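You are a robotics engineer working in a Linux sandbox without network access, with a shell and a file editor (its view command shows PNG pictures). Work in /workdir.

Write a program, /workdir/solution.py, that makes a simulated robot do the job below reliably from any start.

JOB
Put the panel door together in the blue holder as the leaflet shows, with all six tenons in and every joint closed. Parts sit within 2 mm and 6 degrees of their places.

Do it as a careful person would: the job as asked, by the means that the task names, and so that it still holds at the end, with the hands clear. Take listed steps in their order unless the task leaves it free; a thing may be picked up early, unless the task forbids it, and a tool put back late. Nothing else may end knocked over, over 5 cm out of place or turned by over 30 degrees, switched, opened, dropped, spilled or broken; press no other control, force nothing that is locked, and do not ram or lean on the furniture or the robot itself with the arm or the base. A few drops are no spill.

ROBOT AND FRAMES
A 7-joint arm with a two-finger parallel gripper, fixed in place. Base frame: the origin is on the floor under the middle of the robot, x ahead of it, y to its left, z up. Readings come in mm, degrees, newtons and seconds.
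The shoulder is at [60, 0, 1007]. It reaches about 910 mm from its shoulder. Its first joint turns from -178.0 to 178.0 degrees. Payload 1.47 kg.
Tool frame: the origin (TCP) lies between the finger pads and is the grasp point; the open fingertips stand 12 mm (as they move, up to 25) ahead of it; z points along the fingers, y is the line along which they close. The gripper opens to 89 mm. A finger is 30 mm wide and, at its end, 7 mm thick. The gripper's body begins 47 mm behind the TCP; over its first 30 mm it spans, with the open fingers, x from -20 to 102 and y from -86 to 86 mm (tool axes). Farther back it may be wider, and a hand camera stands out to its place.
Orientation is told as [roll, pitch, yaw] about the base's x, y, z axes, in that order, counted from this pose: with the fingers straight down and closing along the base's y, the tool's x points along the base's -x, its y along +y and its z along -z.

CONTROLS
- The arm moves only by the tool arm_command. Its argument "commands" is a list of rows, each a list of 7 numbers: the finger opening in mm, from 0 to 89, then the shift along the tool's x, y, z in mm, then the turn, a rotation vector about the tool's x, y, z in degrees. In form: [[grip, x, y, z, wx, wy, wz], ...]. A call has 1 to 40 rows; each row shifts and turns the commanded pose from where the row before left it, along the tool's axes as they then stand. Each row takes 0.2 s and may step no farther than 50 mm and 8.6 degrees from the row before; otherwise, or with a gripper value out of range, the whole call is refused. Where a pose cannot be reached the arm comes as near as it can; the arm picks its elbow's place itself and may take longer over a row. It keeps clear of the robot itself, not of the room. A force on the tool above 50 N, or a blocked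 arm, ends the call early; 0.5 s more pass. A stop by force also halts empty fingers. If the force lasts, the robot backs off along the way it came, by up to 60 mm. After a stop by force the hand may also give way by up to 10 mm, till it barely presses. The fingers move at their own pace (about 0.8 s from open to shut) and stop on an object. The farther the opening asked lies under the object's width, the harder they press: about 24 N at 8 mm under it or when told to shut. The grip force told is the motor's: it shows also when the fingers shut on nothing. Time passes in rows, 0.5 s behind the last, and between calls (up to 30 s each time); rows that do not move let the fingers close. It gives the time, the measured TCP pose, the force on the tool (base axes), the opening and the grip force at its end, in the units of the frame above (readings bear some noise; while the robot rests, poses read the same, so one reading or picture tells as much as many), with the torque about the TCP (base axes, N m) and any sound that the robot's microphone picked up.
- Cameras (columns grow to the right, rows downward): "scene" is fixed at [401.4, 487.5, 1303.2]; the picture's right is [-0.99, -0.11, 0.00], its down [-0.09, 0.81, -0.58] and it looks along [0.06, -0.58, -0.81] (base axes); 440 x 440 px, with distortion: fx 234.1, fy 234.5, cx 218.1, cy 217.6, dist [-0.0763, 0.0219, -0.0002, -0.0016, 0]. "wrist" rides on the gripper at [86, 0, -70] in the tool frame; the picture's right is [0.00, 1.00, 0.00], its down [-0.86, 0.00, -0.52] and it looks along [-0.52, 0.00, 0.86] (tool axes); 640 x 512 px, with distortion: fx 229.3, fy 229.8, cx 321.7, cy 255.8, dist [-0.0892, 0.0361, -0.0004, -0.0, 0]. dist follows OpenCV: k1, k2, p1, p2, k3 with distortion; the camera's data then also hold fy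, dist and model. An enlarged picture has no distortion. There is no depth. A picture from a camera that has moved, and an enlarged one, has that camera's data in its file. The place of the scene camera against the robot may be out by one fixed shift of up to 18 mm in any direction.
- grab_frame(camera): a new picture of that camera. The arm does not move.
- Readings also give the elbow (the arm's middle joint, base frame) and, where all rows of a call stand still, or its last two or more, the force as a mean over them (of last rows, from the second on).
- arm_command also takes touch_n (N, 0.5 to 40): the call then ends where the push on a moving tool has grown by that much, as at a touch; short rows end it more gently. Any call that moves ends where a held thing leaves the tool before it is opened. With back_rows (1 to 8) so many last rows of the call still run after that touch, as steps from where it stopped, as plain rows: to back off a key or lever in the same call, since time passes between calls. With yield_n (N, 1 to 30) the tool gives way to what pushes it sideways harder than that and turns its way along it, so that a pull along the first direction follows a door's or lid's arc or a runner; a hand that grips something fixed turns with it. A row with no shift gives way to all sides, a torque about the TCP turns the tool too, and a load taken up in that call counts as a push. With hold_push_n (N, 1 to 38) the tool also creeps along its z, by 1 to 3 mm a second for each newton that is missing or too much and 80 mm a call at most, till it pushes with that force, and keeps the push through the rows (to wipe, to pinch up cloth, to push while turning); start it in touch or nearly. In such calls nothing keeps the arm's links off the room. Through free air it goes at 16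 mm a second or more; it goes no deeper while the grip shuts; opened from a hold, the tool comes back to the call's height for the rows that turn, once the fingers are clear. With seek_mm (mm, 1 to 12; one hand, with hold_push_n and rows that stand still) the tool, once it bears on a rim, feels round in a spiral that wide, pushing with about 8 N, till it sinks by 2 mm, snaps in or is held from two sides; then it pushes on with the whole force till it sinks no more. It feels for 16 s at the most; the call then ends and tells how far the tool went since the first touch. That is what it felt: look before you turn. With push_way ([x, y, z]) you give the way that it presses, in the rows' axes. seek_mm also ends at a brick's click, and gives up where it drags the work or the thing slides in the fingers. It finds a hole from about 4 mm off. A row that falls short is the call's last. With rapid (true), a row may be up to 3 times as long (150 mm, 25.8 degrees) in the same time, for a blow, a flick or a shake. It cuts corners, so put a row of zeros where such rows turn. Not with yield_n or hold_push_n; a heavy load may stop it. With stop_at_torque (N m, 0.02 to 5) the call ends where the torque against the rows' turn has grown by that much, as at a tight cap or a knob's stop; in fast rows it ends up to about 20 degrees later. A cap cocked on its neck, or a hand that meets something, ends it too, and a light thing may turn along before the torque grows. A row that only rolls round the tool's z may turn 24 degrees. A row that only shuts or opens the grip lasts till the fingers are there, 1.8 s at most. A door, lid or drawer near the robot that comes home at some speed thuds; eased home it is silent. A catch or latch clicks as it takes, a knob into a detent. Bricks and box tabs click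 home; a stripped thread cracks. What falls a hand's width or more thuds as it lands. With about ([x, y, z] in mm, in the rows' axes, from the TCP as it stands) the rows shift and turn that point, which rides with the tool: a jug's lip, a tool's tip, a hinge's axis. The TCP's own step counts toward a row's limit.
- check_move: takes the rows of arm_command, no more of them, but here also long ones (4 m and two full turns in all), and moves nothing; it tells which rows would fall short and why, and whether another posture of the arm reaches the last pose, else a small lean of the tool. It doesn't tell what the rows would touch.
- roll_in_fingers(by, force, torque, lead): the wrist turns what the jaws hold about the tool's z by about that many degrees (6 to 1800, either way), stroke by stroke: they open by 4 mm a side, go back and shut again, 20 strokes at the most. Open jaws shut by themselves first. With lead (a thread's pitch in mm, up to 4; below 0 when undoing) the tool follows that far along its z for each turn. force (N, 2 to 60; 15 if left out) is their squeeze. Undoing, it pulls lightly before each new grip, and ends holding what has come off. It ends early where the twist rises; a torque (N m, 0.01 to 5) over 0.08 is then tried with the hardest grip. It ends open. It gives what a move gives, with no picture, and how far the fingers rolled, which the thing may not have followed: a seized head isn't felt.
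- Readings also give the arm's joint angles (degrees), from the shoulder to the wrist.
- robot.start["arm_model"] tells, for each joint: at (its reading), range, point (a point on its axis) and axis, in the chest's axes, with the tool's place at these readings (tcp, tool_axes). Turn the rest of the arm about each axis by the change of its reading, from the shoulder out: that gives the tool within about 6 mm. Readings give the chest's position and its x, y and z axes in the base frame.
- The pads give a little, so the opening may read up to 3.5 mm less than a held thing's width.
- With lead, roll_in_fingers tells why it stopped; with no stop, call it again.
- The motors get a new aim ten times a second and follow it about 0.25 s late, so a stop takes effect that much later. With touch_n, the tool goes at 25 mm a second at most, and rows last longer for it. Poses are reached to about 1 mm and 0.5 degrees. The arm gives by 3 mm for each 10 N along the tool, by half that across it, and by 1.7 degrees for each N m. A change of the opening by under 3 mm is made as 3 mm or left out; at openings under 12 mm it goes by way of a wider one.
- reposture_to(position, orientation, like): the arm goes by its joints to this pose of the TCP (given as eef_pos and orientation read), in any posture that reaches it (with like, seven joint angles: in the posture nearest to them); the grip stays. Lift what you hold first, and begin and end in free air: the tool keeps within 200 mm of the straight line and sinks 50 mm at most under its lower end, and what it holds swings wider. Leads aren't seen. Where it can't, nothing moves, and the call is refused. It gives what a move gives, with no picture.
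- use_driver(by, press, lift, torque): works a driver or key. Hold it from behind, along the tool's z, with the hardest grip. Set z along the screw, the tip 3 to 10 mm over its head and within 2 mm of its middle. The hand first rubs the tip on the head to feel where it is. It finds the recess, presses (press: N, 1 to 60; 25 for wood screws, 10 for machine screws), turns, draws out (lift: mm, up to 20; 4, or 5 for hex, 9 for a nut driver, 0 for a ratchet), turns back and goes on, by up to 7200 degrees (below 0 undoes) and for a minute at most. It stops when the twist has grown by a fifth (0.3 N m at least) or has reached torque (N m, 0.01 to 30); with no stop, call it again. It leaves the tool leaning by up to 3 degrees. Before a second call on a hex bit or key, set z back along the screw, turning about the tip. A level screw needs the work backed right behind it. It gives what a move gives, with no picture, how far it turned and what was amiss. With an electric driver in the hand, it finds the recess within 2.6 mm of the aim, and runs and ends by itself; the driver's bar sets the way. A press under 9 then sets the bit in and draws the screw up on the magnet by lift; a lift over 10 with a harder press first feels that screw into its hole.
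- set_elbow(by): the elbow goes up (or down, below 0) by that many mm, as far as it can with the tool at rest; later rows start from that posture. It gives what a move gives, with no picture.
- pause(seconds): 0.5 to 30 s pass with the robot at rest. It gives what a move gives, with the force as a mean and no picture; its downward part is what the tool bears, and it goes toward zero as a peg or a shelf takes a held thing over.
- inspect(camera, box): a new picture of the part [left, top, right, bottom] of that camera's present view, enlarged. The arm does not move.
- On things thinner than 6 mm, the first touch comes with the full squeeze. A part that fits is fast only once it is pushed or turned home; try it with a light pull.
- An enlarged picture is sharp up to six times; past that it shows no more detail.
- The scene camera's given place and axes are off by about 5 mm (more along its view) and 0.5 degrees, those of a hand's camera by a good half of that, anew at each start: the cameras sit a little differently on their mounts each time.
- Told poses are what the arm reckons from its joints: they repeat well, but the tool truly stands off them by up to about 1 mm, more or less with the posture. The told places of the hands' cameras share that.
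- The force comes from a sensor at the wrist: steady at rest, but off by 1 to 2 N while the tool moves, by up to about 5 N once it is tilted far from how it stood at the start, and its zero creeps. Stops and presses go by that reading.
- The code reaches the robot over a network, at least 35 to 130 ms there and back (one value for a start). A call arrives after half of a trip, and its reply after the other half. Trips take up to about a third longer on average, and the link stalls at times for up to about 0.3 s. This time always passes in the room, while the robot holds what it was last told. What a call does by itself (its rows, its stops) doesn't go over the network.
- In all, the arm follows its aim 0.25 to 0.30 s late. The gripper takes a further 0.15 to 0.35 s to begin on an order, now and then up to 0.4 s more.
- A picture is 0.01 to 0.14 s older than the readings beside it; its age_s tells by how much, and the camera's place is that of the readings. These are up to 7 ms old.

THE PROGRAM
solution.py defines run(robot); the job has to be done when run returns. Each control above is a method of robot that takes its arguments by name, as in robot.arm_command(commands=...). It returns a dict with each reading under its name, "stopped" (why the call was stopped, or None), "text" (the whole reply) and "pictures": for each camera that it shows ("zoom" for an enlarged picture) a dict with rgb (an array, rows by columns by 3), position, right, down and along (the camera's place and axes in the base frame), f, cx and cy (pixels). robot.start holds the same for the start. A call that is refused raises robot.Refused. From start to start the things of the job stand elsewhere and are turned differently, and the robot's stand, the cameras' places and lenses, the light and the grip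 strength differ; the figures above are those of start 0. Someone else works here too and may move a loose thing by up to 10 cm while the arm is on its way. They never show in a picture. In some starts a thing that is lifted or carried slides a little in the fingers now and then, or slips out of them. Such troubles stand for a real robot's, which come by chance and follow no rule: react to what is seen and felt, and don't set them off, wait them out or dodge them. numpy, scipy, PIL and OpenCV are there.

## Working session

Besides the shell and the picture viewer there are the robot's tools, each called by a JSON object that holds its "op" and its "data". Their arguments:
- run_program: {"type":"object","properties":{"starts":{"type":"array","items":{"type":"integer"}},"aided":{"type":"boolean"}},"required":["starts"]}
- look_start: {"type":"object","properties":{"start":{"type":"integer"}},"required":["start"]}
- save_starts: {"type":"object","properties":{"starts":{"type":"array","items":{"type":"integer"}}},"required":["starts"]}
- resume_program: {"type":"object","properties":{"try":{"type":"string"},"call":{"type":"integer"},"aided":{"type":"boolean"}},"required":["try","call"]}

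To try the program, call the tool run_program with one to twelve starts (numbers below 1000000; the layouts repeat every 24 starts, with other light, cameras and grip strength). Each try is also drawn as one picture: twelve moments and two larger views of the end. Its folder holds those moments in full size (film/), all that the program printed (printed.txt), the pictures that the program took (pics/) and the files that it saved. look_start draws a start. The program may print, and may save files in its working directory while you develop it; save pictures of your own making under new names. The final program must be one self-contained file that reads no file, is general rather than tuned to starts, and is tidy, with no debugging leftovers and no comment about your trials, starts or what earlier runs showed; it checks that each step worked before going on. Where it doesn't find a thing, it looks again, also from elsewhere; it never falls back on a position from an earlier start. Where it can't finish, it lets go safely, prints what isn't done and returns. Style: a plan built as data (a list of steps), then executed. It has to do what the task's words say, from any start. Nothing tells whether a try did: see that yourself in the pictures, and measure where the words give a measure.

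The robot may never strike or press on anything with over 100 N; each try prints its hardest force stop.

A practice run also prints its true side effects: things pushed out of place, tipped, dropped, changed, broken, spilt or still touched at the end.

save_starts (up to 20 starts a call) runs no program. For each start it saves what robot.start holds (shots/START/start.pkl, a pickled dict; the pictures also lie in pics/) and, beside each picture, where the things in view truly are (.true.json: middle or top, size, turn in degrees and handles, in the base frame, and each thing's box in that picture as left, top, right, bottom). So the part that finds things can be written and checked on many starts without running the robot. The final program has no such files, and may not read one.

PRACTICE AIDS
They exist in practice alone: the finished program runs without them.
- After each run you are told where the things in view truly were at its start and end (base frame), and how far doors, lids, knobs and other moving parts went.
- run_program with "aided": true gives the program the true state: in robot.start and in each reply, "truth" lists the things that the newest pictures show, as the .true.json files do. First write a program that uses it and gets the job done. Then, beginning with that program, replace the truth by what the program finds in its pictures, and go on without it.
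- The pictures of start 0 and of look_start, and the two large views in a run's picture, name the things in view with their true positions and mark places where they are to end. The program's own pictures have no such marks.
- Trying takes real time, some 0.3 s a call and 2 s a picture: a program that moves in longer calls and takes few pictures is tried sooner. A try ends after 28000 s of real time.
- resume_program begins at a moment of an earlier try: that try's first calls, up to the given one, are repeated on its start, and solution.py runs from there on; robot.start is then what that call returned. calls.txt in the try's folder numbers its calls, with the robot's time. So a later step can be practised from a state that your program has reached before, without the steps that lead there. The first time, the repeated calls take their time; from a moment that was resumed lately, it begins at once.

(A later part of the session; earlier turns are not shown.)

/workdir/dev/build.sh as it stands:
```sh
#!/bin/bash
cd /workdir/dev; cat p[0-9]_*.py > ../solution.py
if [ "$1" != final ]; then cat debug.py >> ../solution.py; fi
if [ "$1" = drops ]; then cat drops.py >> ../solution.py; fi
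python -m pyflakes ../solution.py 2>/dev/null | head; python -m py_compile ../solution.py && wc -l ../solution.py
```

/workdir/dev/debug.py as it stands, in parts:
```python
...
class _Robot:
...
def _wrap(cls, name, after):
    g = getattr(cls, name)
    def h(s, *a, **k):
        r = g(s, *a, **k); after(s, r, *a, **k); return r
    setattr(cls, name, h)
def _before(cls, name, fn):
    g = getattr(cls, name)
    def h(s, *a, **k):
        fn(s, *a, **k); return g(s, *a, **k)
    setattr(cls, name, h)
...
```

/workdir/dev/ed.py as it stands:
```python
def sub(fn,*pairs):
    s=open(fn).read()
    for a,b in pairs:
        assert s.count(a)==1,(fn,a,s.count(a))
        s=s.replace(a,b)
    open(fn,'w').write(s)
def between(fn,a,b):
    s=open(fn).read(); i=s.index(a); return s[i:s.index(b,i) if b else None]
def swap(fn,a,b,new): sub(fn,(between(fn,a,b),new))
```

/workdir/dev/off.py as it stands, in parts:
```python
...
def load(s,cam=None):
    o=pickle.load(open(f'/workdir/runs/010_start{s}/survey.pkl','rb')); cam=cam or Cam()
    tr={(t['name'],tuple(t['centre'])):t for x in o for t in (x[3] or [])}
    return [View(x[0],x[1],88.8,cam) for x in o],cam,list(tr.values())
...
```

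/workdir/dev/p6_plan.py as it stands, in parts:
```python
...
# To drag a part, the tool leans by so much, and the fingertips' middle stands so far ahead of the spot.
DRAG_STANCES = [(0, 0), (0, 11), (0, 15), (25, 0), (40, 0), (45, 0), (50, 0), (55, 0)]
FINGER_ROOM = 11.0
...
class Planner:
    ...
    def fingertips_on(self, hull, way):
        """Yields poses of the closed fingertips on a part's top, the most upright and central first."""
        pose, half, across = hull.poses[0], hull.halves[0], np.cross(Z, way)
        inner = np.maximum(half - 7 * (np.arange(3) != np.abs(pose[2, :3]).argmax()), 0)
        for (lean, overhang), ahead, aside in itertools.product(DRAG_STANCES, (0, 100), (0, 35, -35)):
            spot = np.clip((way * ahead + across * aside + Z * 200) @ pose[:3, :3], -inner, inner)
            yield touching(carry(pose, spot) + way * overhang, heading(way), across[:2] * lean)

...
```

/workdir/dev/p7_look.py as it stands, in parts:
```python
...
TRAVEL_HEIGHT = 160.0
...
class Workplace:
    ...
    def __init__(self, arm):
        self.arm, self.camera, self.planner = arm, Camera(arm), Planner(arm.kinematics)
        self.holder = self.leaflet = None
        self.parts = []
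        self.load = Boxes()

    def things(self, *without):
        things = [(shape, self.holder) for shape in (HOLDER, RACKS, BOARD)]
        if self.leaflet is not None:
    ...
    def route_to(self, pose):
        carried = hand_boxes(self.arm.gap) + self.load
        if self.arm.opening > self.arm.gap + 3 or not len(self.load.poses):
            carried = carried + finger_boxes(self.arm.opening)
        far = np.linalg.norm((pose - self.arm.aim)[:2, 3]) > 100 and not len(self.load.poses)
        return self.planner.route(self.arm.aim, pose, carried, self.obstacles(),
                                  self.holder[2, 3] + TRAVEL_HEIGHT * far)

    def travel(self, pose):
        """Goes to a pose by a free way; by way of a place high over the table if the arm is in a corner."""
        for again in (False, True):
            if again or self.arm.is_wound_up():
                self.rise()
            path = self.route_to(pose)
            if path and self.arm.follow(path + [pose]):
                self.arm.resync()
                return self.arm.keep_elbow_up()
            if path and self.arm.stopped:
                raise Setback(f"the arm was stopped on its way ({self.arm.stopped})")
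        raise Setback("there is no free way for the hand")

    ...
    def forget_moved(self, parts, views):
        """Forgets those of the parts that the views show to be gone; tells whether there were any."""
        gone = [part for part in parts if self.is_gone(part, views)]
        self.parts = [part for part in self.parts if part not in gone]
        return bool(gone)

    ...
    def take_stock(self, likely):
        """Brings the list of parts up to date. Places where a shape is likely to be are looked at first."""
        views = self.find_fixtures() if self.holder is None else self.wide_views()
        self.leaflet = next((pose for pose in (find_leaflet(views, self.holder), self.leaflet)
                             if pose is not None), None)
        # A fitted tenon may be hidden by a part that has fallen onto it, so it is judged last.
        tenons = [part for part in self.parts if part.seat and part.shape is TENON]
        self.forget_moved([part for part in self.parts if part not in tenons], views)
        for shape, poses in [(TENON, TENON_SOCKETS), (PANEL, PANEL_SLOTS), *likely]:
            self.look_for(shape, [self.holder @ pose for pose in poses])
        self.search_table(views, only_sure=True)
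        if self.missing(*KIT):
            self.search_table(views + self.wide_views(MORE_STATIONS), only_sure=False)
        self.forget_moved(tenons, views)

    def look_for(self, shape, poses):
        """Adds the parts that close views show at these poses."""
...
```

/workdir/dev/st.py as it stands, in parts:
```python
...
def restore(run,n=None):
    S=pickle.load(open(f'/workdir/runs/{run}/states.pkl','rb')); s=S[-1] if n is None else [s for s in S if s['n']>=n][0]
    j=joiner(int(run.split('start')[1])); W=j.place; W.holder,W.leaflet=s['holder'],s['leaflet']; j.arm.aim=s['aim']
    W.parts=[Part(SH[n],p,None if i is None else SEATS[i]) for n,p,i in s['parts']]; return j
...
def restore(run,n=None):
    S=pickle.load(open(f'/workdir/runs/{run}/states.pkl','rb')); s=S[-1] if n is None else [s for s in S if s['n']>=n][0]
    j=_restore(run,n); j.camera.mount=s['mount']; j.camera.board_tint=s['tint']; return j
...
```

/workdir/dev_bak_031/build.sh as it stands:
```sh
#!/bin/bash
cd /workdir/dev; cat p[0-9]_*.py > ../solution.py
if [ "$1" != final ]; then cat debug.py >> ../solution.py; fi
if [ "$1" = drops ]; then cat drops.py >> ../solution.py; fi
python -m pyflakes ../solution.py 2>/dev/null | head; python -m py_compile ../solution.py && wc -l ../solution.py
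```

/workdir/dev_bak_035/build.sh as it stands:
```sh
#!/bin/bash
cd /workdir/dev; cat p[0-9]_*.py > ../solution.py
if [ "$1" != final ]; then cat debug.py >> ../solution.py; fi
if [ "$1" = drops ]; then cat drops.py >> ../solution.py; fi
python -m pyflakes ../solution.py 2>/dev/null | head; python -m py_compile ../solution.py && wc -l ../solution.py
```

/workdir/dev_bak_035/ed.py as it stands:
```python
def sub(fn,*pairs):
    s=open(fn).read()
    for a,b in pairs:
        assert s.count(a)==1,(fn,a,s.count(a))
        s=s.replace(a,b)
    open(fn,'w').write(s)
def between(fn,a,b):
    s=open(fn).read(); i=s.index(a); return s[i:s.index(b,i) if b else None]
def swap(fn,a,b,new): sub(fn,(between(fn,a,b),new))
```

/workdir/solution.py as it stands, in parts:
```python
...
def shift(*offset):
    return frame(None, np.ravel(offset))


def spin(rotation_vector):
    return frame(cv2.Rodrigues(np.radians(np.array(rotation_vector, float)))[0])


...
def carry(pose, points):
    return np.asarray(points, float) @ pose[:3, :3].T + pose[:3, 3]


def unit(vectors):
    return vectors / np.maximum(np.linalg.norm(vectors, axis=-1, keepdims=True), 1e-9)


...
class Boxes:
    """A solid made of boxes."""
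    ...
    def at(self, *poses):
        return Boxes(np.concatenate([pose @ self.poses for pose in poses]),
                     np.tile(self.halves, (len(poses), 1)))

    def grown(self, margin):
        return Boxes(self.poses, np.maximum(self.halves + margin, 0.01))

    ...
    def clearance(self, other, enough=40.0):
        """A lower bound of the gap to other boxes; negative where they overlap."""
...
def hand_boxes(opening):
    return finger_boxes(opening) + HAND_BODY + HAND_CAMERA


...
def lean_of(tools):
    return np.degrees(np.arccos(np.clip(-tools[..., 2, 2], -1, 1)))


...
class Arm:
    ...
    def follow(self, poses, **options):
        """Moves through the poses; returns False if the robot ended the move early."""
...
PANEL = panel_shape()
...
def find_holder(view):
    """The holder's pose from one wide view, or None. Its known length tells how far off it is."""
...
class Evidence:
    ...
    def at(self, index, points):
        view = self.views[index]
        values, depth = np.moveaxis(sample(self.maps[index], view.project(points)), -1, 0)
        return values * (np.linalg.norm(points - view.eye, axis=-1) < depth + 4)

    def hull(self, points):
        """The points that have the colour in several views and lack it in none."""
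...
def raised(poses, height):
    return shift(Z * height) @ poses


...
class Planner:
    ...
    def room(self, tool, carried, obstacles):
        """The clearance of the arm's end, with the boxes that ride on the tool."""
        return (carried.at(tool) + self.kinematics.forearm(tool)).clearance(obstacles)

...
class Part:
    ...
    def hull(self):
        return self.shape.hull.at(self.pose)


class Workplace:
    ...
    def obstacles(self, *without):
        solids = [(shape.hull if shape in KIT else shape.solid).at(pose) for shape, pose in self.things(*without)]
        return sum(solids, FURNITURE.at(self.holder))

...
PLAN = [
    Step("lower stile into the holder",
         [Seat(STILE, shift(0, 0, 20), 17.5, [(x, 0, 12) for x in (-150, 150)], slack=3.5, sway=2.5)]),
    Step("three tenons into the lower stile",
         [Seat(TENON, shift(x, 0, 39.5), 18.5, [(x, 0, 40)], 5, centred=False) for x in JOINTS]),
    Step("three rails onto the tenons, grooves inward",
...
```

```bash
cd /workdir/dev; export PYTHONPATH=.:$PYTHONPATH; cat > seed.sh <<'E'
#!/bin/bash
# seed.sh LAYOUT "seat indices"
cd /workdir/dev; ./build.sh
python - "$1" "$2" >> ../solution.py <<'P'
import pickle,sys,json,numpy as np
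s=pickle.load(open(f'/workdir/shots/{sys.argv[1]}/start.pkl','rb'))
keep={k:s[k] for k in ('arm_model','chest axes','chest position')}
print('_KEEP = '+json.dumps(keep,default=lambda a:np.asarray(a).tolist()))
print(f'''
_ri = _Robot.__init__
def _rinit(s, r): _ri(s, r); s.start = {{**_KEEP, **r.start}}
_Robot.__init__ = _rinit
def _seed(s, r):
    seats = [q for st in PLAN for q in st.seats]
    s.parts += [Part(seats[i].shape, s.holder @ seats[i].pose, seats[i]) for i in [{sys.argv[2]}]]
_wrap(Workplace, 'find_fixtures', _seed)
''')
P
E
chmod +x seed.sh; cat > u5.py <<'E'
from st import *
n,pose=pickle.load(open('/tmp/p1008.pkl','rb'))
j=restore('037_start1008',n); W=j.place; p=[p for p in W.parts if p.shape is PANEL and not p.seat][0]
p.pose=shift(0,0,-3)@pose; P=j.planner; obs=W.obstacles(p); way=-p.pose[:3,1]*(1,1,0); way=unit(way)
print(way,'  body',p.shape.hull.grown(-2).at(shift(way*10)@p.pose,shift(way*35)@p.pose).clearance(obs))
for t in list(P.fingertips_on(p.hull,way))[:18]: print('     lean %.0f'%lean_of(t),carry(t,Z*24.5),'room %.1f %.1f'%(P.room(t,hand_boxes(0),obs),P.room(raised(t,35),hand_boxes(0),obs)))
E
python u5.py; ./seed.sh 0 "0,1,2,3,4,5,6,8"
```

```text
[-1.   -0.03  0.  ]   body 2.278671893531353
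     lean 0 [701.23  38.39 881.68] room -13.5 -13.3
     lean 0 [702.18   3.4  881.49] room -14.7 -13.9
     lean 0 [700.27  73.37 881.86] room -19.5 -7.8
     lean 0 [701.23  38.21 881.67] room -13.5 -13.3
     lean 0 [702.19   3.22 881.49] room -14.7 -13.9
     lean 0 [700.28  73.2  881.86] room -19.5 -7.8
     lean 0 [690.23  38.07 881.68] room -4.0 -2.3
     lean 0 [691.19   3.08 881.49] room -5.2 -3.5
     lean 0 [689.28  73.05 881.86] room -8.8 -7.8
     lean 0 [690.24  37.89 881.67] room -4.0 -2.3
     lean 0 [691.19   2.9  881.49] room -5.2 -3.5
     lean 0 [689.28  72.88 881.86] room -8.8 -7.8
     lean 0 [686.23  37.95 881.68] room -3.7 1.5
     lean 0 [687.19   2.96 881.49] room -1.2 0.3
     lean 0 [685.28  72.94 881.86] room -5.8 -4.7
     lean 0 [686.24  37.77 881.67] room -3.5 1.5
     lean 0 [687.19   2.79 881.49] room -1.2 0.3
     lean 0 [685.28  72.76 881.86] room -5.8 -4.7
2286 ../solution.py
```

```bash
cd /workdir/dev; sed -i 's/DRAG_STANCES = \[(0, 0), (0, 11), (0, 15), /DRAG_STANCES = [(0, 0), (0, 11), (0, 14), (0, 17), /' p6_plan.py; grep -n "DRAG_STANCES =" p6_plan.py; ./seed.sh 0 "0,1,2,3,4,5,6,8"; sed -n '268,292p' ../runs/036_start1008/calls.txt | awk '{printf "%s %s %s; ", $1,$2,$4}'
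```

```text
18:DRAG_STANCES = [(0, 0), (0, 11), (0, 14), (0, 17), (25, 0), (40, 0), (45, 0), (50, 0), (55, 0)]
2286 ../solution.py
268 503.0 arm_command; 269 505.0 arm_command; 270 507.4 arm_command; 271 508.4 pause; 272 512.1 arm_command; 273 512.2 grab_frame; 274 514.4 arm_command; 275 514.5 grab_frame; 276 516.9 arm_command; 277 517.0 grab_frame; 278 519.5 arm_command; 279 519.5 grab_frame; 280 521.8 arm_command; 281 521.8 grab_frame; 282 524.3 arm_command; 283 524.4 grab_frame; 284 537.8 arm_command; 285 537.9 inspect; 286 540.1 arm_command; 287 540.2 inspect; 288 544.1 arm_command; 289 544.3 inspect; 290 546.5 arm_command; 291 546.6 inspect; 292 578.2 arm_command; 
```

{"op": "resume_program", "data": {"try": "036_start1008", "call": 300, "aided": true}}

```text
start 1008: the program crashed; ended at 608 s after 0 calls; force stops 0; side effects: none; picture: runs/039_start1008/film.png
truly, at the start (base frame, mm): door stile middle [605.0, 71.0, 769.0], turned 103.0 degrees; door stile middle [535.0, 80.0, 769.0], turned -90.0 degrees; end rail middle [783.0, 205.0, 811.0], turned -77.0 degrees; middle rail middle [733.0, 318.0, 811.0], turned -34.0 degrees; end rail middle [746.0, 457.0, 811.0], turned -11.0 degrees; loose tenon middle [520.0, 415.0, 767.0], turned -90.0 degrees; loose tenon middle [520.0, 365.0, 767.0], turned -90.0 degrees; loose tenon middle [520.0, 315.0, 767.0], turned -90.0 degrees; loose tenon middle [575.0, 415.0, 767.0], turned -90.0 degrees; loose tenon middle [575.0, 365.0, 767.0], turned -90.0 degrees; loose tenon middle [575.0, 315.0, 767.0], turned -90.0 degrees; door panel middle [582.0, -220.0, 818.0], turned -90.0 degrees; door panel middle [682.0, -220.0, 818.0], turned -90.0 degrees
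truly, at the end (base frame, mm): door stile middle [705.0, 80.0, 779.0], turned -90.0 degrees; door stile middle [535.0, 80.0, 769.0], turned -90.0 degrees; end rail middle [708.0, -70.0, 862.0], turned 90.0 degrees; middle rail middle [709.0, 81.0, 862.0], turned 91.0 degrees; end rail middle [705.0, 230.0, 861.0], turned -90.0 degrees; loose tenon middle [520.0, 415.0, 767.0], turned -90.0 degrees; loose tenon middle [520.0, 365.0, 767.0], turned -90.0 degrees; loose tenon middle [575.0, 365.0, 767.0], turned -90.0 degrees; door panel middle [708.0, 5.0, 861.0], turned 90.0 degrees; door panel middle [678.0, 36.0, 815.0], turned 92.0 degrees; door parts board middle [645.0, 80.0, 755.0], turned -90.0 degrees; door holder middle [705.0, 80.0, 763.0], turned -90.0 degrees
Traceback (most recent call last):
  File "solution.py", line 2287, in <module>
    _KEEP = {"arm_model": {"at": [59.12, -0.97, 2.06, 109.21, 0.04, 71.77, -118.81], "range": [[-175.0, 175.0], [-116.0, 118.0], [-175.0, 175.0], [-3.0, 181.0], [-175.0, 175.0], [-95.0, 178.0], [-175.0, 175.0]], "point": [[60.0, 0.0, 0.0], [60.0, 0.0, 0.0], [57.5, -4.2, 293.0], [82.8, 41.7, 293.8], [251.3, 348.0, 260.2], [251.3, 348.0, 260.2], [288.0, 414.5, 163.2]], "axis": [[0.0, 0.0, 1.0], [-0.8582, 0.5133, 0.0], [-0.0087, -0.0145, 0.9999], [-0.8761, 0.4821, -0.0006], [0.4581, 0.832, -0.313], [-0.876, 0.4823, 0.0], [-0.0001, -0.0002, -1.0]], "slides": [false, false, false, false, false, false, false], "tcp": [287.9, 414.5, 13.4], "tool_axes": [[-1.0, 0.0005, 0.0001], [0.0005, 1.0, -0.0002], [-0.0001, -0.0002, -1.0]]}, "chest axes": [[1.0, -0.0004, 0.0], [0.0004, 1.0, 0.0], [0.0, 0.0, 1.0]], "chest position": [-0.1, 0.1, 1007.0]}
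                                                                                                                                                                                                                                                                                                                                                                                                                                                                                                                                                                                  ^^^^^
NameError: name 'false' is not defined. Did you mean: 'False'?
```

```bash
cd /workdir/dev; sed -i "s/print('_KEEP = '+json.dumps(keep,default=lambda a:np.asarray(a).tolist()))/print('_KEEP = '+repr(json.loads(json.dumps(keep,default=lambda a:np.asarray(a).tolist()))))/" seed.sh; ./seed.sh 0 "0,1,2,3,4,5,6,8"; cd /tmp; python -c "
import runpy; g=runpy.run_path('/workdir/solution.py'); print(g['_KEEP'].keys())"
```

```text
2286 ../solution.py
dict_keys(['arm_model', 'chest axes', 'chest position'])
```

{"op": "resume_program", "data": {"try": "036_start1008", "call": 300, "aided": true}}

```text
start 1008: the program ran to its end; ended at 608 s after 0 calls; force stops 0; side effects: none; picture: runs/040_start1008/film.png
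truly, at the start (base frame, mm): door stile middle [605.0, 71.0, 769.0], turned 103.0 degrees; door stile middle [535.0, 80.0, 769.0], turned -90.0 degrees; end rail middle [783.0, 205.0, 811.0], turned -77.0 degrees; middle rail middle [733.0, 318.0, 811.0], turned -34.0 degrees; end rail middle [746.0, 457.0, 811.0], turned -11.0 degrees; loose tenon middle [520.0, 415.0, 767.0], turned -90.0 degrees; loose tenon middle [520.0, 365.0, 767.0], turned -90.0 degrees; loose tenon middle [520.0, 315.0, 767.0], turned -90.0 degrees; loose tenon middle [575.0, 415.0, 767.0], turned -90.0 degrees; loose tenon middle [575.0, 365.0, 767.0], turned -90.0 degrees; loose tenon middle [575.0, 315.0, 767.0], turned -90.0 degrees; door panel middle [582.0, -220.0, 818.0], turned -90.0 degrees; door panel middle [682.0, -220.0, 818.0], turned -90.0 degrees
truly, at the end (base frame, mm): door stile middle [705.0, 80.0, 779.0], turned -90.0 degrees; door stile middle [535.0, 80.0, 769.0], turned -90.0 degrees; end rail middle [708.0, -70.0, 862.0], turned 90.0 degrees; middle rail middle [709.0, 81.0, 862.0], turned 91.0 degrees; end rail middle [705.0, 230.0, 861.0], turned -90.0 degrees; loose tenon middle [520.0, 415.0, 767.0], turned -90.0 degrees; loose tenon middle [520.0, 365.0, 767.0], turned -90.0 degrees; loose tenon middle [575.0, 365.0, 767.0], turned -90.0 degrees; door panel middle [708.0, 5.0, 861.0], turned 90.0 degrees; door panel middle [678.0, 36.0, 815.0], turned 92.0 degrees; door parts board middle [645.0, 80.0, 755.0], turned -90.0 degrees; door holder middle [705.0, 80.0, 763.0], turned -90.0 degrees
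line 2181, in _jinit
    def _jinit(s, r): _ji(s, r); _JOB.append(s)
                      ~~~^^^^^^
  File "solution.py", line 1729, in __init__
    self.place = Workplace(self.arm)
                 ~~~~~~~~~^^^^^^^^^^
  File "solution.py", line 1327, in __init__
    self.arm, self.camera, self.planner = arm, Camera(arm), Planner(arm.kinematics)
                                               ~~~~~~^^^^^
  File "solution.py", line 1253, in __init__
    self.first = self.view(arm.robot.start["pictures"]["wrist"])
                           ~~~~~~~~~~~~~~~~~~~~~~~~~~~^^^^^^^^^
KeyError: 'wrist'
```

```bash
cd /workdir/dev; sed -i "s/def _rinit(s, r): _ri(s, r); s.start = {{\*\*_KEEP, \*\*r.start}}/def _rinit(s, r): _ri(s, r); s.start = {{**_KEEP, **r.start, 'pictures': r.grab_frame(camera='wrist')['pictures']}}/" seed.sh; ./seed.sh 0 "0,1,2,3,4,5,6,8"; tail -8 ../solution.py | cut -c1-160
```

```text
2286 ../solution.py
_ri = _Robot.__init__
def _rinit(s, r): _ri(s, r); s.start = {**_KEEP, **r.start, 'pictures': r.grab_frame(camera='wrist')['pictures']}
_Robot.__init__ = _rinit
def _seed(s, r):
    seats = [q for st in PLAN for q in st.seats]
    s.parts += [Part(seats[i].shape, s.holder @ seats[i].pose, seats[i]) for i in [0,1,2,3,4,5,6,8]]
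_wrap(Workplace, 'find_fixtures', _seed)
```

{"op": "resume_program", "data": {"try": "036_start1008", "call": 300, "aided": true}}

```text
start 1008: the program ran to its end; ended at 642 s after 22 calls; force stops 7, the hardest at 68 N; side effects: dr rail is still touched; picture: runs/041_start1008/film.png
truly, at the start (base frame, mm): door stile middle [605.0, 71.0, 769.0], turned 103.0 degrees; door stile middle [535.0, 80.0, 769.0], turned -90.0 degrees; end rail middle [783.0, 205.0, 811.0], turned -77.0 degrees; middle rail middle [733.0, 318.0, 811.0], turned -34.0 degrees; end rail middle [746.0, 457.0, 811.0], turned -11.0 degrees; loose tenon middle [520.0, 415.0, 767.0], turned -90.0 degrees; loose tenon middle [520.0, 365.0, 767.0], turned -90.0 degrees; loose tenon middle [520.0, 315.0, 767.0], turned -90.0 degrees; loose tenon middle [575.0, 415.0, 767.0], turned -90.0 degrees; loose tenon middle [575.0, 365.0, 767.0], turned -90.0 degrees; loose tenon middle [575.0, 315.0, 767.0], turned -90.0 degrees; door panel middle [582.0, -220.0, 818.0], turned -90.0 degrees; door panel middle [682.0, -220.0, 818.0], turned -90.0 degrees
truly, at the end (base frame, mm): door stile middle [706.0, 79.0, 779.0], turned -90.0 degrees; door stile middle [535.0, 80.0, 769.0], turned -90.0 degrees; end rail middle [711.0, -72.0, 862.0], turned 90.0 degrees; middle rail middle [711.0, 78.0, 862.0], turned 90.0 degrees; end rail middle [766.0, 171.0, 776.0], turned -108.0 degrees; loose tenon middle [521.0, 415.0, 767.0], turned -90.0 degrees; loose tenon middle [521.0, 365.0, 767.0], turned -90.0 degrees; loose tenon middle [576.0, 365.0, 767.0], turned -90.0 degrees; loose tenon middle [771.0, 239.0, 753.0], turned -95.0 degrees; door panel middle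 [711.0, 3.0, 861.0], turned 90.0 degrees; door panel middle [679.0, 36.0, 815.0], turned 92.0 degrees; door holder middle [705.0, 79.0, 763.0], turned -90.0 degrees; door parts board middle [645.0, 79.0, 755.0], turned -90.0 degrees; door leaflet middle [934.0, 26.0, 873.0], turned -90.0 degrees
Setback: the arm was stopped on its way (stopped in row 24: the force on the tool passed its limit at 56 N (the readings are from after the stop); the commanded pose is now the measured one).
Setback: the arm was stopped on its way (stopped in row 6: the force on the tool passed its limit at 68 N (the readings are from after the stop); the commanded pose is now the measured one).
Setback: the arm was stopped on its way (stopped in row 5: the force on the tool passed its limit at 64 N (the readings are from after the stop); the commanded pose is now the measured one).
Setback: the arm was stopped on its way (stopped in row 5: the force on the tool passed its limit at 58 N (the readings are from after the stop); the commanded pose is now the measured one).
Setback: the arm was stopped on its way (stopped in row 5: the arm was blocked (hand on something outside); the commanded pose is now the measured one).
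Setback: the arm was stopped on its way (stopped in row 6: the force on the tool passed its limit at 65 N (the readings are from after the stop); the commanded pose is now the measured one).
Setback: the arm was stopped on its way (stopped in row 6: the force on the tool passed its limit at 53 N (the readings are from after the stop); the commanded pose is now the measured one).
Setback: the arm was stopped on its way (stopped in row 6: the force on the tool passed its limit at 58 N (the readings are from after the stop); the commanded pose is now the measured one).
Not done: lower stile into the holder.
Not done: three tenons into the lower stile.
Not done: three rails onto the tenons, grooves inward.
Not done: two panels down the grooves.
Not done: three tenons into the rails.
Not done: upper stile onto the tenons.
Not done: closing the joints.
```

```bash
cd /workdir; cut -c1-220 runs/041_start1008/log.txt | head -30; cat runs/041_start1008/calls.txt | tail -25 | tr '\n' ';'; grep -n "def find_holder" -A22 dev/p5_find.py
```

```text
000     0 RISE [ 31.  11.  -3. 103.   1.  31.  -1.] [ 636.  311. 1060.] 0
003   612 RISE [  8. -25.  -0. 125.  -0.  64.   0.] [ 471.   58. 1092.] 0
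006   614 RISE [ 35. -24.   0. 125.   0.  65.  -0.] [ 400.  238. 1092.] 0
009   617 RISE [-20. -24.   0. 125.   0.  65.  -0.] [ 450. -142. 1092.] 0
013   627   stop: stopped in row 24: the force on the tool passed its limit at 56 N (the readings are from after the stop); the commanded pose is now the measured one [ 0.  -2.   1.5] gap 89.2
013   627 SETBACK the arm was stopped on its way (stopped in row 24: the force on the tool passed its limit at 56 N (the readings are from after the stop); the commanded pose is now the measured one)
014   629   stop: stopped in row 6: the force on the tool passed its limit at 68 N (the readings are from after the stop); the commanded pose is now the measured one [-0.2 -1.5  5.7] gap 89.9
014   629 SETBACK the arm was stopped on its way (stopped in row 6: the force on the tool passed its limit at 68 N (the readings are from after the stop); the commanded pose is now the measured one)
015   631   stop: stopped in row 5: the force on the tool passed its limit at 64 N (the readings are from after the stop); the commanded pose is now the measured one [-1.6  0.7  1.9] gap 89.7
015   631 SETBACK the arm was stopped on its way (stopped in row 5: the force on the tool passed its limit at 64 N (the readings are from after the stop); the commanded pose is now the measured one)
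016   632   stop: stopped in row 5: the force on the tool passed its limit at 58 N (the readings are from after the stop); the commanded pose is now the measured one [-2.1 -0.8  4.4] gap 89.9
016   632 SETBACK the arm was stopped on its way (stopped in row 5: the force on the tool passed its limit at 58 N (the readings are from after the stop); the commanded pose is now the measured one)
017   634   stop: stopped in row 5: the arm was blocked (hand on something outside); the commanded pose is now the measured one [-1.8  1.5  2.3] gap 89.7
017   634 SETBACK the arm was stopped on its way (stopped in row 5: the arm was blocked (hand on something outside); the commanded pose is now the measured one)
018   636   stop: stopped in row 6: the force on the tool passed its limit at 65 N (the readings are from after the stop); the commanded pose is now the measured one [-3.8 -3.2  5.4] gap 89.2
018   636 SETBACK the arm was stopped on its way (stopped in row 6: the force on the tool passed its limit at 65 N (the readings are from after the stop); the commanded pose is now the measured one)
019   638   stop: stopped in row 6: the force on the tool passed its limit at 53 N (the readings are from after the stop); the commanded pose is now the measured one [-4.9  0.1  6.9] gap 86.5
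019   638 SETBACK the arm was stopped on its way (stopped in row 6: the force on the tool passed its limit at 53 N (the readings are from after the stop); the commanded pose is now the measured one)
020   639   stop: stopped in row 6: the force on the tool passed its limit at 58 N (the readings are from after the stop); the commanded pose is now the measured one [ 6.8 -6.8  7.8] gap 85.6
020   639 SETBACK the arm was stopped on its way (stopped in row 6: the force on the tool passed its limit at 58 N (the readings are from after the stop); the commanded pose is now the measured one)
021   642 END real 99 cpu 3
298 605.9 s arm_command;299 605.9 s grab_frame;300 608.4 s arm_command;301 608.4 s grab_frame;302 610.4 s arm_command;303 611.8 s reposture_to;304 611.9 s grab_frame;305 613.0 s arm_command;306 614.3 s reposture_to;307 614.4 s grab_frame;308 615.2 s arm_command;309 617.2 s reposture_to;310 617.2 s grab_frame;311 618.4 s arm_command;312 621.6 s reposture_to;313 621.7 s grab_frame;314 627.2 s arm_command;315 629.0 s arm_command;316 630.7 s arm_command;317 632.4 s arm_command;318 634.0 s arm_command;319 635.7 s arm_command;320 637.6 s arm_command;321 639.3 s arm_command;322 642.4 s arm_command;32:def find_holder(view):
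33-    """The holder's pose from one wide view, or None. Its known length tells how far off it is."""
34-    fits = []
35-    for middle, yaw, length, width in blue_patches(view, view.eye[2] - 400):
36-        if 3.6 < length / max(width, 1) < 5.4:
37-            place = view.eye + (middle - view.eye) * 376 / length
38-            for half_turn in (0, 180):
39-                fit = Fit(shift(place) @ spin(Z * (yaw + half_turn)))
40-                for spread in ((4, 4, 8, 0.4, 0.4, 1), (2, 2, 3, 0.4, 0.4, 0.4)):
41-                    fit = fit_edges(FIXTURES, fit.pose, [view], spread)
42-                fits.append(fit)
43-    best = max(fits, key=lambda fit: fit.support, default=None)
44-    if best is None or best.support < 0.6:
45-        return None
46-    return shift(best.pose[:3, 3]) @ spin(Z * heading(best.pose[:3, 0]))
47-
48-
49-def find_leaflet(views, holder):
50-    """The leaflet's pose from the blue figure on it, or None."""
51-    table = holder[2, 3] + TABLE_TOP
52-    for view in views:
53-        for middle, yaw, length, width in blue_patches(view, table + LEAFLET_MARK[2]):
54-            if 160 < length < 230 and width < 110:
```

```bash
cd /workdir/dev; export PYTHONPATH=.:$PYTHONPATH; cat > /tmp/e.py <<'E'
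from ed import *
sub('p7_look.py',
('''        self.load = Boxes()

    def things''','''        self.load = Boxes()
        self.bumps = 0

    def things'''),
('self.holder[2, 3] + TRAVEL_HEIGHT * far)','self.holder[2, 3] + TRAVEL_HEIGHT * far + 60 * self.bumps)'),
('''        """Goes to a pose by a free way; by way of a place high over the table if the arm is in a corner."""
''','''        """Goes to a pose by a free way; by way of a place high over the table if the arm is in a corner.

        After a bump into something unknown the hand goes higher and feels its way, until stock has been taken.
        """
        guard = {"touch_n": 12} if self.bumps else {}
'''),
('if path and self.arm.follow(path + [pose]):','if path and self.arm.follow(path + [pose], **guard):'),
('''            if path and self.arm.stopped:
''','''            if path and self.arm.stopped:
                self.bumps += "held thing" not in self.arm.stopped
'''),
('''        self.forget_moved(tenons, views)
''','''        self.forget_moved(tenons, views)
        self.bumps = 0
'''))
E
python /tmp/e.py; python - <<'E'
s=open('seed.sh').read()
i=s.index("def _seed"); j=s.index("''')")
s=s[:i]+'''def find_holder(view): return shift({sys.argv[3]}, 759) @ spin(Z * -90)
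def _seed(s, *a):
    seats = [q for st in PLAN for q in st.seats]
    s.parts = [Part(seats[i].shape, s.holder @ seats[i].pose, seats[i]) for i in [{sys.argv[2]}]]
_before(Workplace, 'wide_views', lambda s, *a: s.parts or _seed(s))
_wrap(Workplace, 'find_fixtures', _seed)
'''+s[j:]
s=s.replace('"$1" "$2"','"$1" "$2" "$3"')
open('seed.sh','w').write(s)
E
./seed.sh 0 "0,1,2,3,4,5,6,8" "705,80"; tail -9 ../solution.py | cut -c1-160; cd /tmp; python -c "
import runpy; g=runpy.run_path('/workdir/solution.py'); print(g['find_holder'](0))"
```

```text
2293 ../solution.py
def _rinit(s, r): _ri(s, r); s.start = {**_KEEP, **r.start, 'pictures': r.grab_frame(camera='wrist')['pictures']}
_Robot.__init__ = _rinit
def find_holder(view): return shift(705,80, 759) @ spin(Z * -90)
def _seed(s, *a):
    seats = [q for st in PLAN for q in st.seats]
    s.parts = [Part(seats[i].shape, s.holder @ seats[i].pose, seats[i]) for i in [0,1,2,3,4,5,6,8]]
_before(Workplace, 'wide_views', lambda s, *a: s.parts or _seed(s))
_wrap(Workplace, 'find_fixtures', _seed)

[[  0.   1.   0. 705.]
 [ -1.   0.   0.  80.]
 [  0.   0.   1. 759.]
 [  0.   0.   0.   1.]]
```

{"op": "resume_program", "data": {"try": "036_start1008", "call": 300, "aided": true}}

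```text
start 1008: the program ran to its end; ended at 1524 s after 400 calls; force stops 0; side effects: none; picture: runs/042_start1008/film.png
truly, at the start (base frame, mm): door stile middle [605.0, 71.0, 769.0], turned 103.0 degrees; door stile middle [535.0, 80.0, 769.0], turned -90.0 degrees; end rail middle [783.0, 205.0, 811.0], turned -77.0 degrees; middle rail middle [733.0, 318.0, 811.0], turned -34.0 degrees; end rail middle [746.0, 457.0, 811.0], turned -11.0 degrees; loose tenon middle [520.0, 415.0, 767.0], turned -90.0 degrees; loose tenon middle [520.0, 365.0, 767.0], turned -90.0 degrees; loose tenon middle [520.0, 315.0, 767.0], turned -90.0 degrees; loose tenon middle [575.0, 415.0, 767.0], turned -90.0 degrees; loose tenon middle [575.0, 365.0, 767.0], turned -90.0 degrees; loose tenon middle [575.0, 315.0, 767.0], turned -90.0 degrees; door panel middle [582.0, -220.0, 818.0], turned -90.0 degrees; door panel middle [682.0, -220.0, 818.0], turned -90.0 degrees
truly, at the end (base frame, mm): door stile middle [705.0, 80.0, 779.0], turned -90.0 degrees; door stile middle [705.0, 80.0, 944.0], turned -90.0 degrees; end rail middle [705.0, -70.0, 861.0], turned 90.0 degrees; middle rail middle [706.0, 81.0, 861.0], turned 91.0 degrees; end rail middle [705.0, 231.0, 861.0], turned -91.0 degrees; door panel middle [705.0, 5.0, 861.0], turned 90.0 degrees; door panel middle [706.0, 156.0, 861.0], turned -90.0 degrees; door parts board middle [645.0, 80.0, 755.0], turned -90.0 degrees; door holder middle [705.0, 80.0, 763.0], turned -90.0 degrees
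Setback: no panel can be taken as it lies.
Setback: no panel can be taken as it lies.
Setback: no panel can be taken as it lies.
Setback: the panel had to be pushed to where it can be taken.
Setback: the panel had to be pushed to where it can be taken.
Setback: the panel did not stay in place.
The door is put together.
```

```bash
cd /workdir; grep -v "fit \|votes\|lower:\|settled\|fill" runs/042_start1008/log.txt | cut -c1-260 | head -60; tail -1 runs/042_start1008/log.txt
```

```text
000     0 RISE [ 31.  11.  -3. 103.   1.  31.  -1.] [ 636.  311. 1060.] 0
030   683 STOCK [706.46  80.69 759.21] True ['stile@[536.3  80.6 769.2] yaw90 tilt180.0', 'panel@[686.   35.8 820.3] yaw-88 tilt24.5'] 13
030   683 SETBACK no panel can be taken as it lies
042   702 STOCK [706.46  80.69 759.21] True ['stile@[536.3  80.6 769.2] yaw90 tilt180.0', 'panel@[686.   35.8 820.3] yaw-88 tilt24.5'] 13
042   702 SETBACK no panel can be taken as it lies
054   725 STOCK [706.46  80.69 759.21] True ['stile@[536.3  80.6 769.2] yaw90 tilt180.0', 'panel@[686.   35.8 820.3] yaw-88 tilt24.5'] 13
054   725 SETBACK no panel can be taken as it lies
100   870 STOCK [706.46  80.69 759.21] True ['stile@[536.3  80.5 769.2] yaw90 tilt180.0', 'panel@[678.3  35.9 816.7] yaw92 tilt162.6'] 13
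100   870 DRAG panel@[678.3  35.9 816.7] yaw92 tilt162.6 [-59.97  -1.74   0.  ] lean 0
103   893 TRUTH end rail [705. -70. 861.] {'yaw': 90.0, 'tilt': 0}
103   893 TRUTH middle rail [705.  81. 861.] {'yaw': 91.0, 'tilt': 0}
103   893 TRUTH door panel [705.   5. 861.] {'yaw': 90.0, 'tilt': 0}
103   893 TRUTH door panel [646.  35. 817.] {'yaw': 92.0, 'tilt': 171}
104   895 TRUTH door panel [591.  33. 775.] {'yaw': 92.0, 'tilt': 110}
104   895 SETBACK the panel had to be pushed to where it can be taken
146   993 STOCK [706.46  80.69 759.21] True ['panel@[591.7  32.7 775.3] yaw92 tilt70.4', 'stile@[536.   80.7 769.2] yaw-90 tilt180.0'] 13
146   993 PUSH panel@[591.7  32.7 775.3] yaw92 tilt70.4 [  3.19 -89.94   0.  ] lean 0
149  1009 TRUTH door panel [599. -58. 774.] {'yaw': 91.0, 'tilt': 109}
150  1010 SETBACK the panel had to be pushed to where it can be taken
174  1076 STOCK [706.46  80.69 759.21] True ['stile@[536.   80.7 769.2] yaw-90 tilt180.0', 'panel@[599.4 -57.8 774.3] yaw-89 tilt71.3'] 13
174  1076 SCOOP panel@[599.4 -57.8 774.3] yaw-89 tilt71.3 contact [55.5  0.  25. ] open 32.6 lean 44 -> [ 584.02 -219.54  810.21]
181  1093 TRUTH door panel [599. -55. 774.] {'yaw': 90.0, 'tilt': 109}
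182  1094 TRUTH door panel [599. -50. 776.] {'yaw': 90.0, 'tilt': 109}
182  1094   closed gap 19.6 F [ 0.9 -1.6  3. ]
183  1100 TRUTH door panel [614. -24. 861.] {'yaw': 112.0, 'tilt': 109}
191  1123 TRUTH door panel [ 583. -244.  885.] {'yaw': -98.0, 'tilt': 84}
194  1125 TRUTH door panel [ 582. -243.  856.] {'yaw': -97.0, 'tilt': 85}
198  1130 TRUTH door panel [ 582. -243.  850.] {'yaw': -97.0, 'tilt': 85}
199  1132 TRUTH door panel [ 582. -243.  845.] {'yaw': -97.0, 'tilt': 85}
199  1132   enters True
200  1133 TRUTH door panel [ 583. -243.  838.] {'yaw': -98.0, 'tilt': 85}
200  1133   stop: stopped in row 5: touch [0.  0.2 0.7] gap 6.0
201  1135 TRUTH door panel [ 585. -249.  832.] {'yaw': 180.0, 'tilt': 90}
202  1136 TRUTH door panel [ 648. -248.  774.] {'yaw': -180.0, 'tilt': 90}
203  1136 SETBACK the panel did not stay in place
233  1210 STOCK [706.46  80.69 759.21] True ['stile@[536.3  80.5 769.2] yaw90 tilt180.0', 'panel@[ 648.6 -248.2  774.7] yaw-180 tilt90.1'] 13
233  1210 SCOOP panel@[ 648.6 -248.2  774.7] yaw-180 tilt90.1 contact [ 50.   0. -25.] open 34.8 lean 50 -> [ 584.02 -219.54  810.21]
235  1218 set_elbow {'by': 92.32012164270645} [99.0, -30.7, -142.5, 143.3, -44.8, -29.2, -96.5]
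237  1218 RISE [  99.  -31. -142.  143.  -45.  -29.  -96.] [ 529. -224.  832.] 0
241  1239 set_elbow {'by': 71.47095330738148} [101.5, -31.6, -145.9, 143.5, -45.0, -31.1, -97.1]
245  1246 TRUTH door panel [ 656. -250.  779.] {'yaw': -179.0, 'tilt': 90}
245  1246   closed gap 21.2 F [-3.9  0.5  7. ]
246  1251 TRUTH door panel [ 672. -249.  859.] {'yaw': -180.0, 'tilt': 90}
249  1251 RISE [ 100.  -32. -130.  129.  -37.  -13.  -95.] [ 624. -224.  899.] 1
250  1267 TRUTH door panel [ 672. -248. 1205.] {'yaw': -180.0, 'tilt': 90}
251  1270 TRUTH door panel [ 463.   56. 1179.] {'yaw': -173.0, 'tilt': 105}
252  1274 TRUTH door panel [ 585. -222.  866.] {'yaw': 95.0, 'tilt': 93}
256  1277 TRUTH door panel [ 585. -222.  828.] {'yaw': 86.0, 'tilt': 93}
259  1281 TRUTH door panel [ 584. -221.  821.] {'yaw': 88.0, 'tilt': 93}
260  1282 TRUTH door panel [ 584. -221.  818.] {'yaw': 90.0, 'tilt': 93}
260  1282   enters True
261  1284 TRUTH door panel [ 585. -222.  813.] {'yaw': 86.0, 'tilt': 93}
261  1284   stop: stopped in row 4: touch [0.  0.5 1.1] gap 6.0
262  1286 TRUTH door panel [ 585. -225.  810.] {'yaw': 0.0, 'tilt': 90}
264  1287   released [ 0.94 -4.57  0.08]
264  1287 FIT panel@[ 585.  -224.1  810.3] yaw-120 tilt90.0 -> [-75.   0. 102.] w6 lean 60/30 cost 4.2 [ 3.03  0.   60.46]
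276  1305   closed gap 6.0 F [-1.2  0.8  1.9]
277  1307 TRUTH door panel [ 585. -224.  846.] {'yaw': -13.0, 'tilt': 90}
277  1307   picked gap 6.0 F [-1.   0.8  1. ] q [ 29.  33. -29. 111. -55.  59. 131.]
278  1312 TRUTH door panel [ 686.  152. 1035.] {'yaw': -90.0, 'tilt': 0}
399  1524 END real 2060 cpu 312
```

```bash
cd /workdir; awk '$1>=175 && $1<=203' runs/042_start1008/log.txt | cut -c1-200 | awk '!/measure_grip/ || (++n<=14)' | head -70; awk '$1>=183 && $1<=199' runs/042_start1008/log.txt | grep measure_grip | sort -k15 | awk '{print}' | sed 's/.*panel//' | sort -t'p' -k2 -r | head -8
```

```text
179  1088   fit refit panel [176, 179] [ 0.09 -0.03  0.73  0.08 -0.11  0.24] sup 1.00/1.00 n 729
179  1088   fit examine panel [176] [ 0.01  0.03  0.01 -0.   -0.   -0.01] sup 1.00/1.00 n 365
179  1088   fit examine panel [179] [ 0.01 -0.01 -0.02  0.01 -0.    0.02] sup 1.00/1.00 n 364
181  1093 TRUTH door panel [599. -55. 774.] {'yaw': 90.0, 'tilt': 109}
182  1094 TRUTH door panel [599. -50. 776.] {'yaw': 90.0, 'tilt': 109}
182  1094   closed gap 19.6 F [ 0.9 -1.6  3. ]
183  1100 TRUTH door panel [614. -24. 861.] {'yaw': 112.0, 'tilt': 109}
186  1100   fit measure_grip panel [184, 185, 186] [ 0.05 -0.51  2.14 -0.12 -0.04 -0.37] sup 0.52/0.01 n 720
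186  1100   fit measure_grip panel [184, 185, 186] [-0.01 -1.95  0.6  -0.01 -0.   -0.3 ] sup 0.41/0.00 n 629
186  1100   fit measure_grip panel [184, 185, 186] [ 0.73 -0.54  1.39 -0.08 -1.13 -0.3 ] sup 0.49/0.01 n 886
186  1100   fit measure_grip panel [184, 185, 186] [ 1.86 -0.55  1.43 -0.09 -0.76 -0.3 ] sup 0.50/0.01 n 887
186  1100   fit measure_grip panel [184, 185, 186] [ 2.22 -0.57 -6.01 -0.1  -3.42 -0.34] sup 0.36/0.00 n 902
186  1100   fit measure_grip panel [184, 185, 186] [-2.77 -0.56 -0.2  -0.08  6.04 -0.26] sup 0.51/0.01 n 875
186  1100   fit measure_grip panel [184, 185, 186] [-0.07 -1.34 -0.53 -0.01 -0.65 -0.28] sup 0.41/0.00 n 625
186  1100   fit measure_grip panel [184, 185, 186] [-1.12 -1.33  1.02  0.33  0.79 -0.27] sup 0.25/0.00 n 693
186  1100   fit measure_grip panel [184, 185, 186] [-0.85 -1.3   0.59 -0.11  0.59 -0.36] sup 0.42/0.00 n 559
186  1100   fit measure_grip panel [184, 185, 186] [ 0.17 -0.29 -1.01 -0.07 -0.02 -0.07] sup 0.04/0.00 n 598
186  1100   fit measure_grip panel [184, 185, 186] [-0.21  0.2  -0.28  0.14 -0.64  0.03] sup 0.04/0.00 n 691
186  1100   fit measure_grip panel [184, 185, 186] [ 0.54 -0.2  -0.45 -0.09 -0.04 -0.07] sup 0.04/0.00 n 513
186  1100   fit measure_grip panel [184, 185, 186] [ 2.49 -0.53 -2.7  -0.19 -1.74 -0.04] sup 0.06/0.00 n 624
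186  1100   fit measure_grip panel [184, 185, 186] [-0.25  0.18  1.13  0.05  0.02  0.01] sup 0.06/0.00 n 641
191  1123 TRUTH door panel [ 583. -244.  885.] {'yaw': -98.0, 'tilt': 84}
194  1125 TRUTH door panel [ 582. -243.  856.] {'yaw': -97.0, 'tilt': 85}
197  1129   settled [ 0.17 -0.31  0.14] [-0.05  0.14  0.07] True [-0.3  0.6 -0.3]
198  1130 TRUTH door panel [ 582. -243.  850.] {'yaw': -97.0, 'tilt': 85}
198  1130   lower: above 18.76 off [-0.41  0.25] dF [-0.1 -0.1  0.1] dT [0.02 0.   0.  ]
199  1132 TRUTH door panel [ 582. -243.  845.] {'yaw': -97.0, 'tilt': 85}
199  1132   lower: above 14.35 off [-0.31  0.22] dF [ 0.1 -0.2  0.2] dT [-0.02 -0.02 -0.  ]
199  1132   enters True
200  1133 TRUTH door panel [ 583. -243.  838.] {'yaw': -98.0, 'tilt': 85}
200  1133   stop: stopped in row 5: touch [0.  0.2 0.7] gap 6.0
200  1133   lower: above 7.37 off [ 0.16 -0.05] dF [ 0.3 -0.4  1. ] dT [ 0.08 -0.01  0.02]
201  1135 TRUTH door panel [ 585. -249.  832.] {'yaw': 180.0, 'tilt': 90}
202  1136 TRUTH door panel [ 648. -248.  774.] {'yaw': -180.0, 'tilt': 90}
203  1136   fit release panel [203] [-0.13  2.22  0.25  0.49  0.03  1.23] sup 0.19/0.00 n 278
203  1136 SETBACK the panel did not stay in place
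 [192, 193] [-0.03 -0.47  4.45 -0.11  0.05 -0.1 ] sup 0.84/0.85 n 421
 [192, 193] [-0.23 -0.54 -7.22  0.14  0.07 -0.1 ] sup 0.82/0.86 n 554
 [184, 185, 186] [ 7.95 -0.54 -3.42 -0.15  4.99 -0.32] sup 0.76/0.42 n 525
 [188, 189, 190] [ 1.64  0.06 -4.31  0.03  2.73  0.02] sup 0.71/0.41 n 1154
 [184, 185, 186] [ 3.47 -1.33  1.73 -0.1  -0.85 -0.3 ] sup 0.70/0.22 n 510
 [188, 189, 190] [-5.17  0.01 -4.51  0.22  3.11  0.04] sup 0.70/0.01 n 1022
 [188, 189, 190] [-0.77 -0.74  0.06  0.04  1.15  0.04] sup 0.65/0.22 n 1021
 [188, 189, 190] [-1.1  -0.75 -2.3   0.07  0.82 -0.08] sup 0.64/0.00 n 837
```

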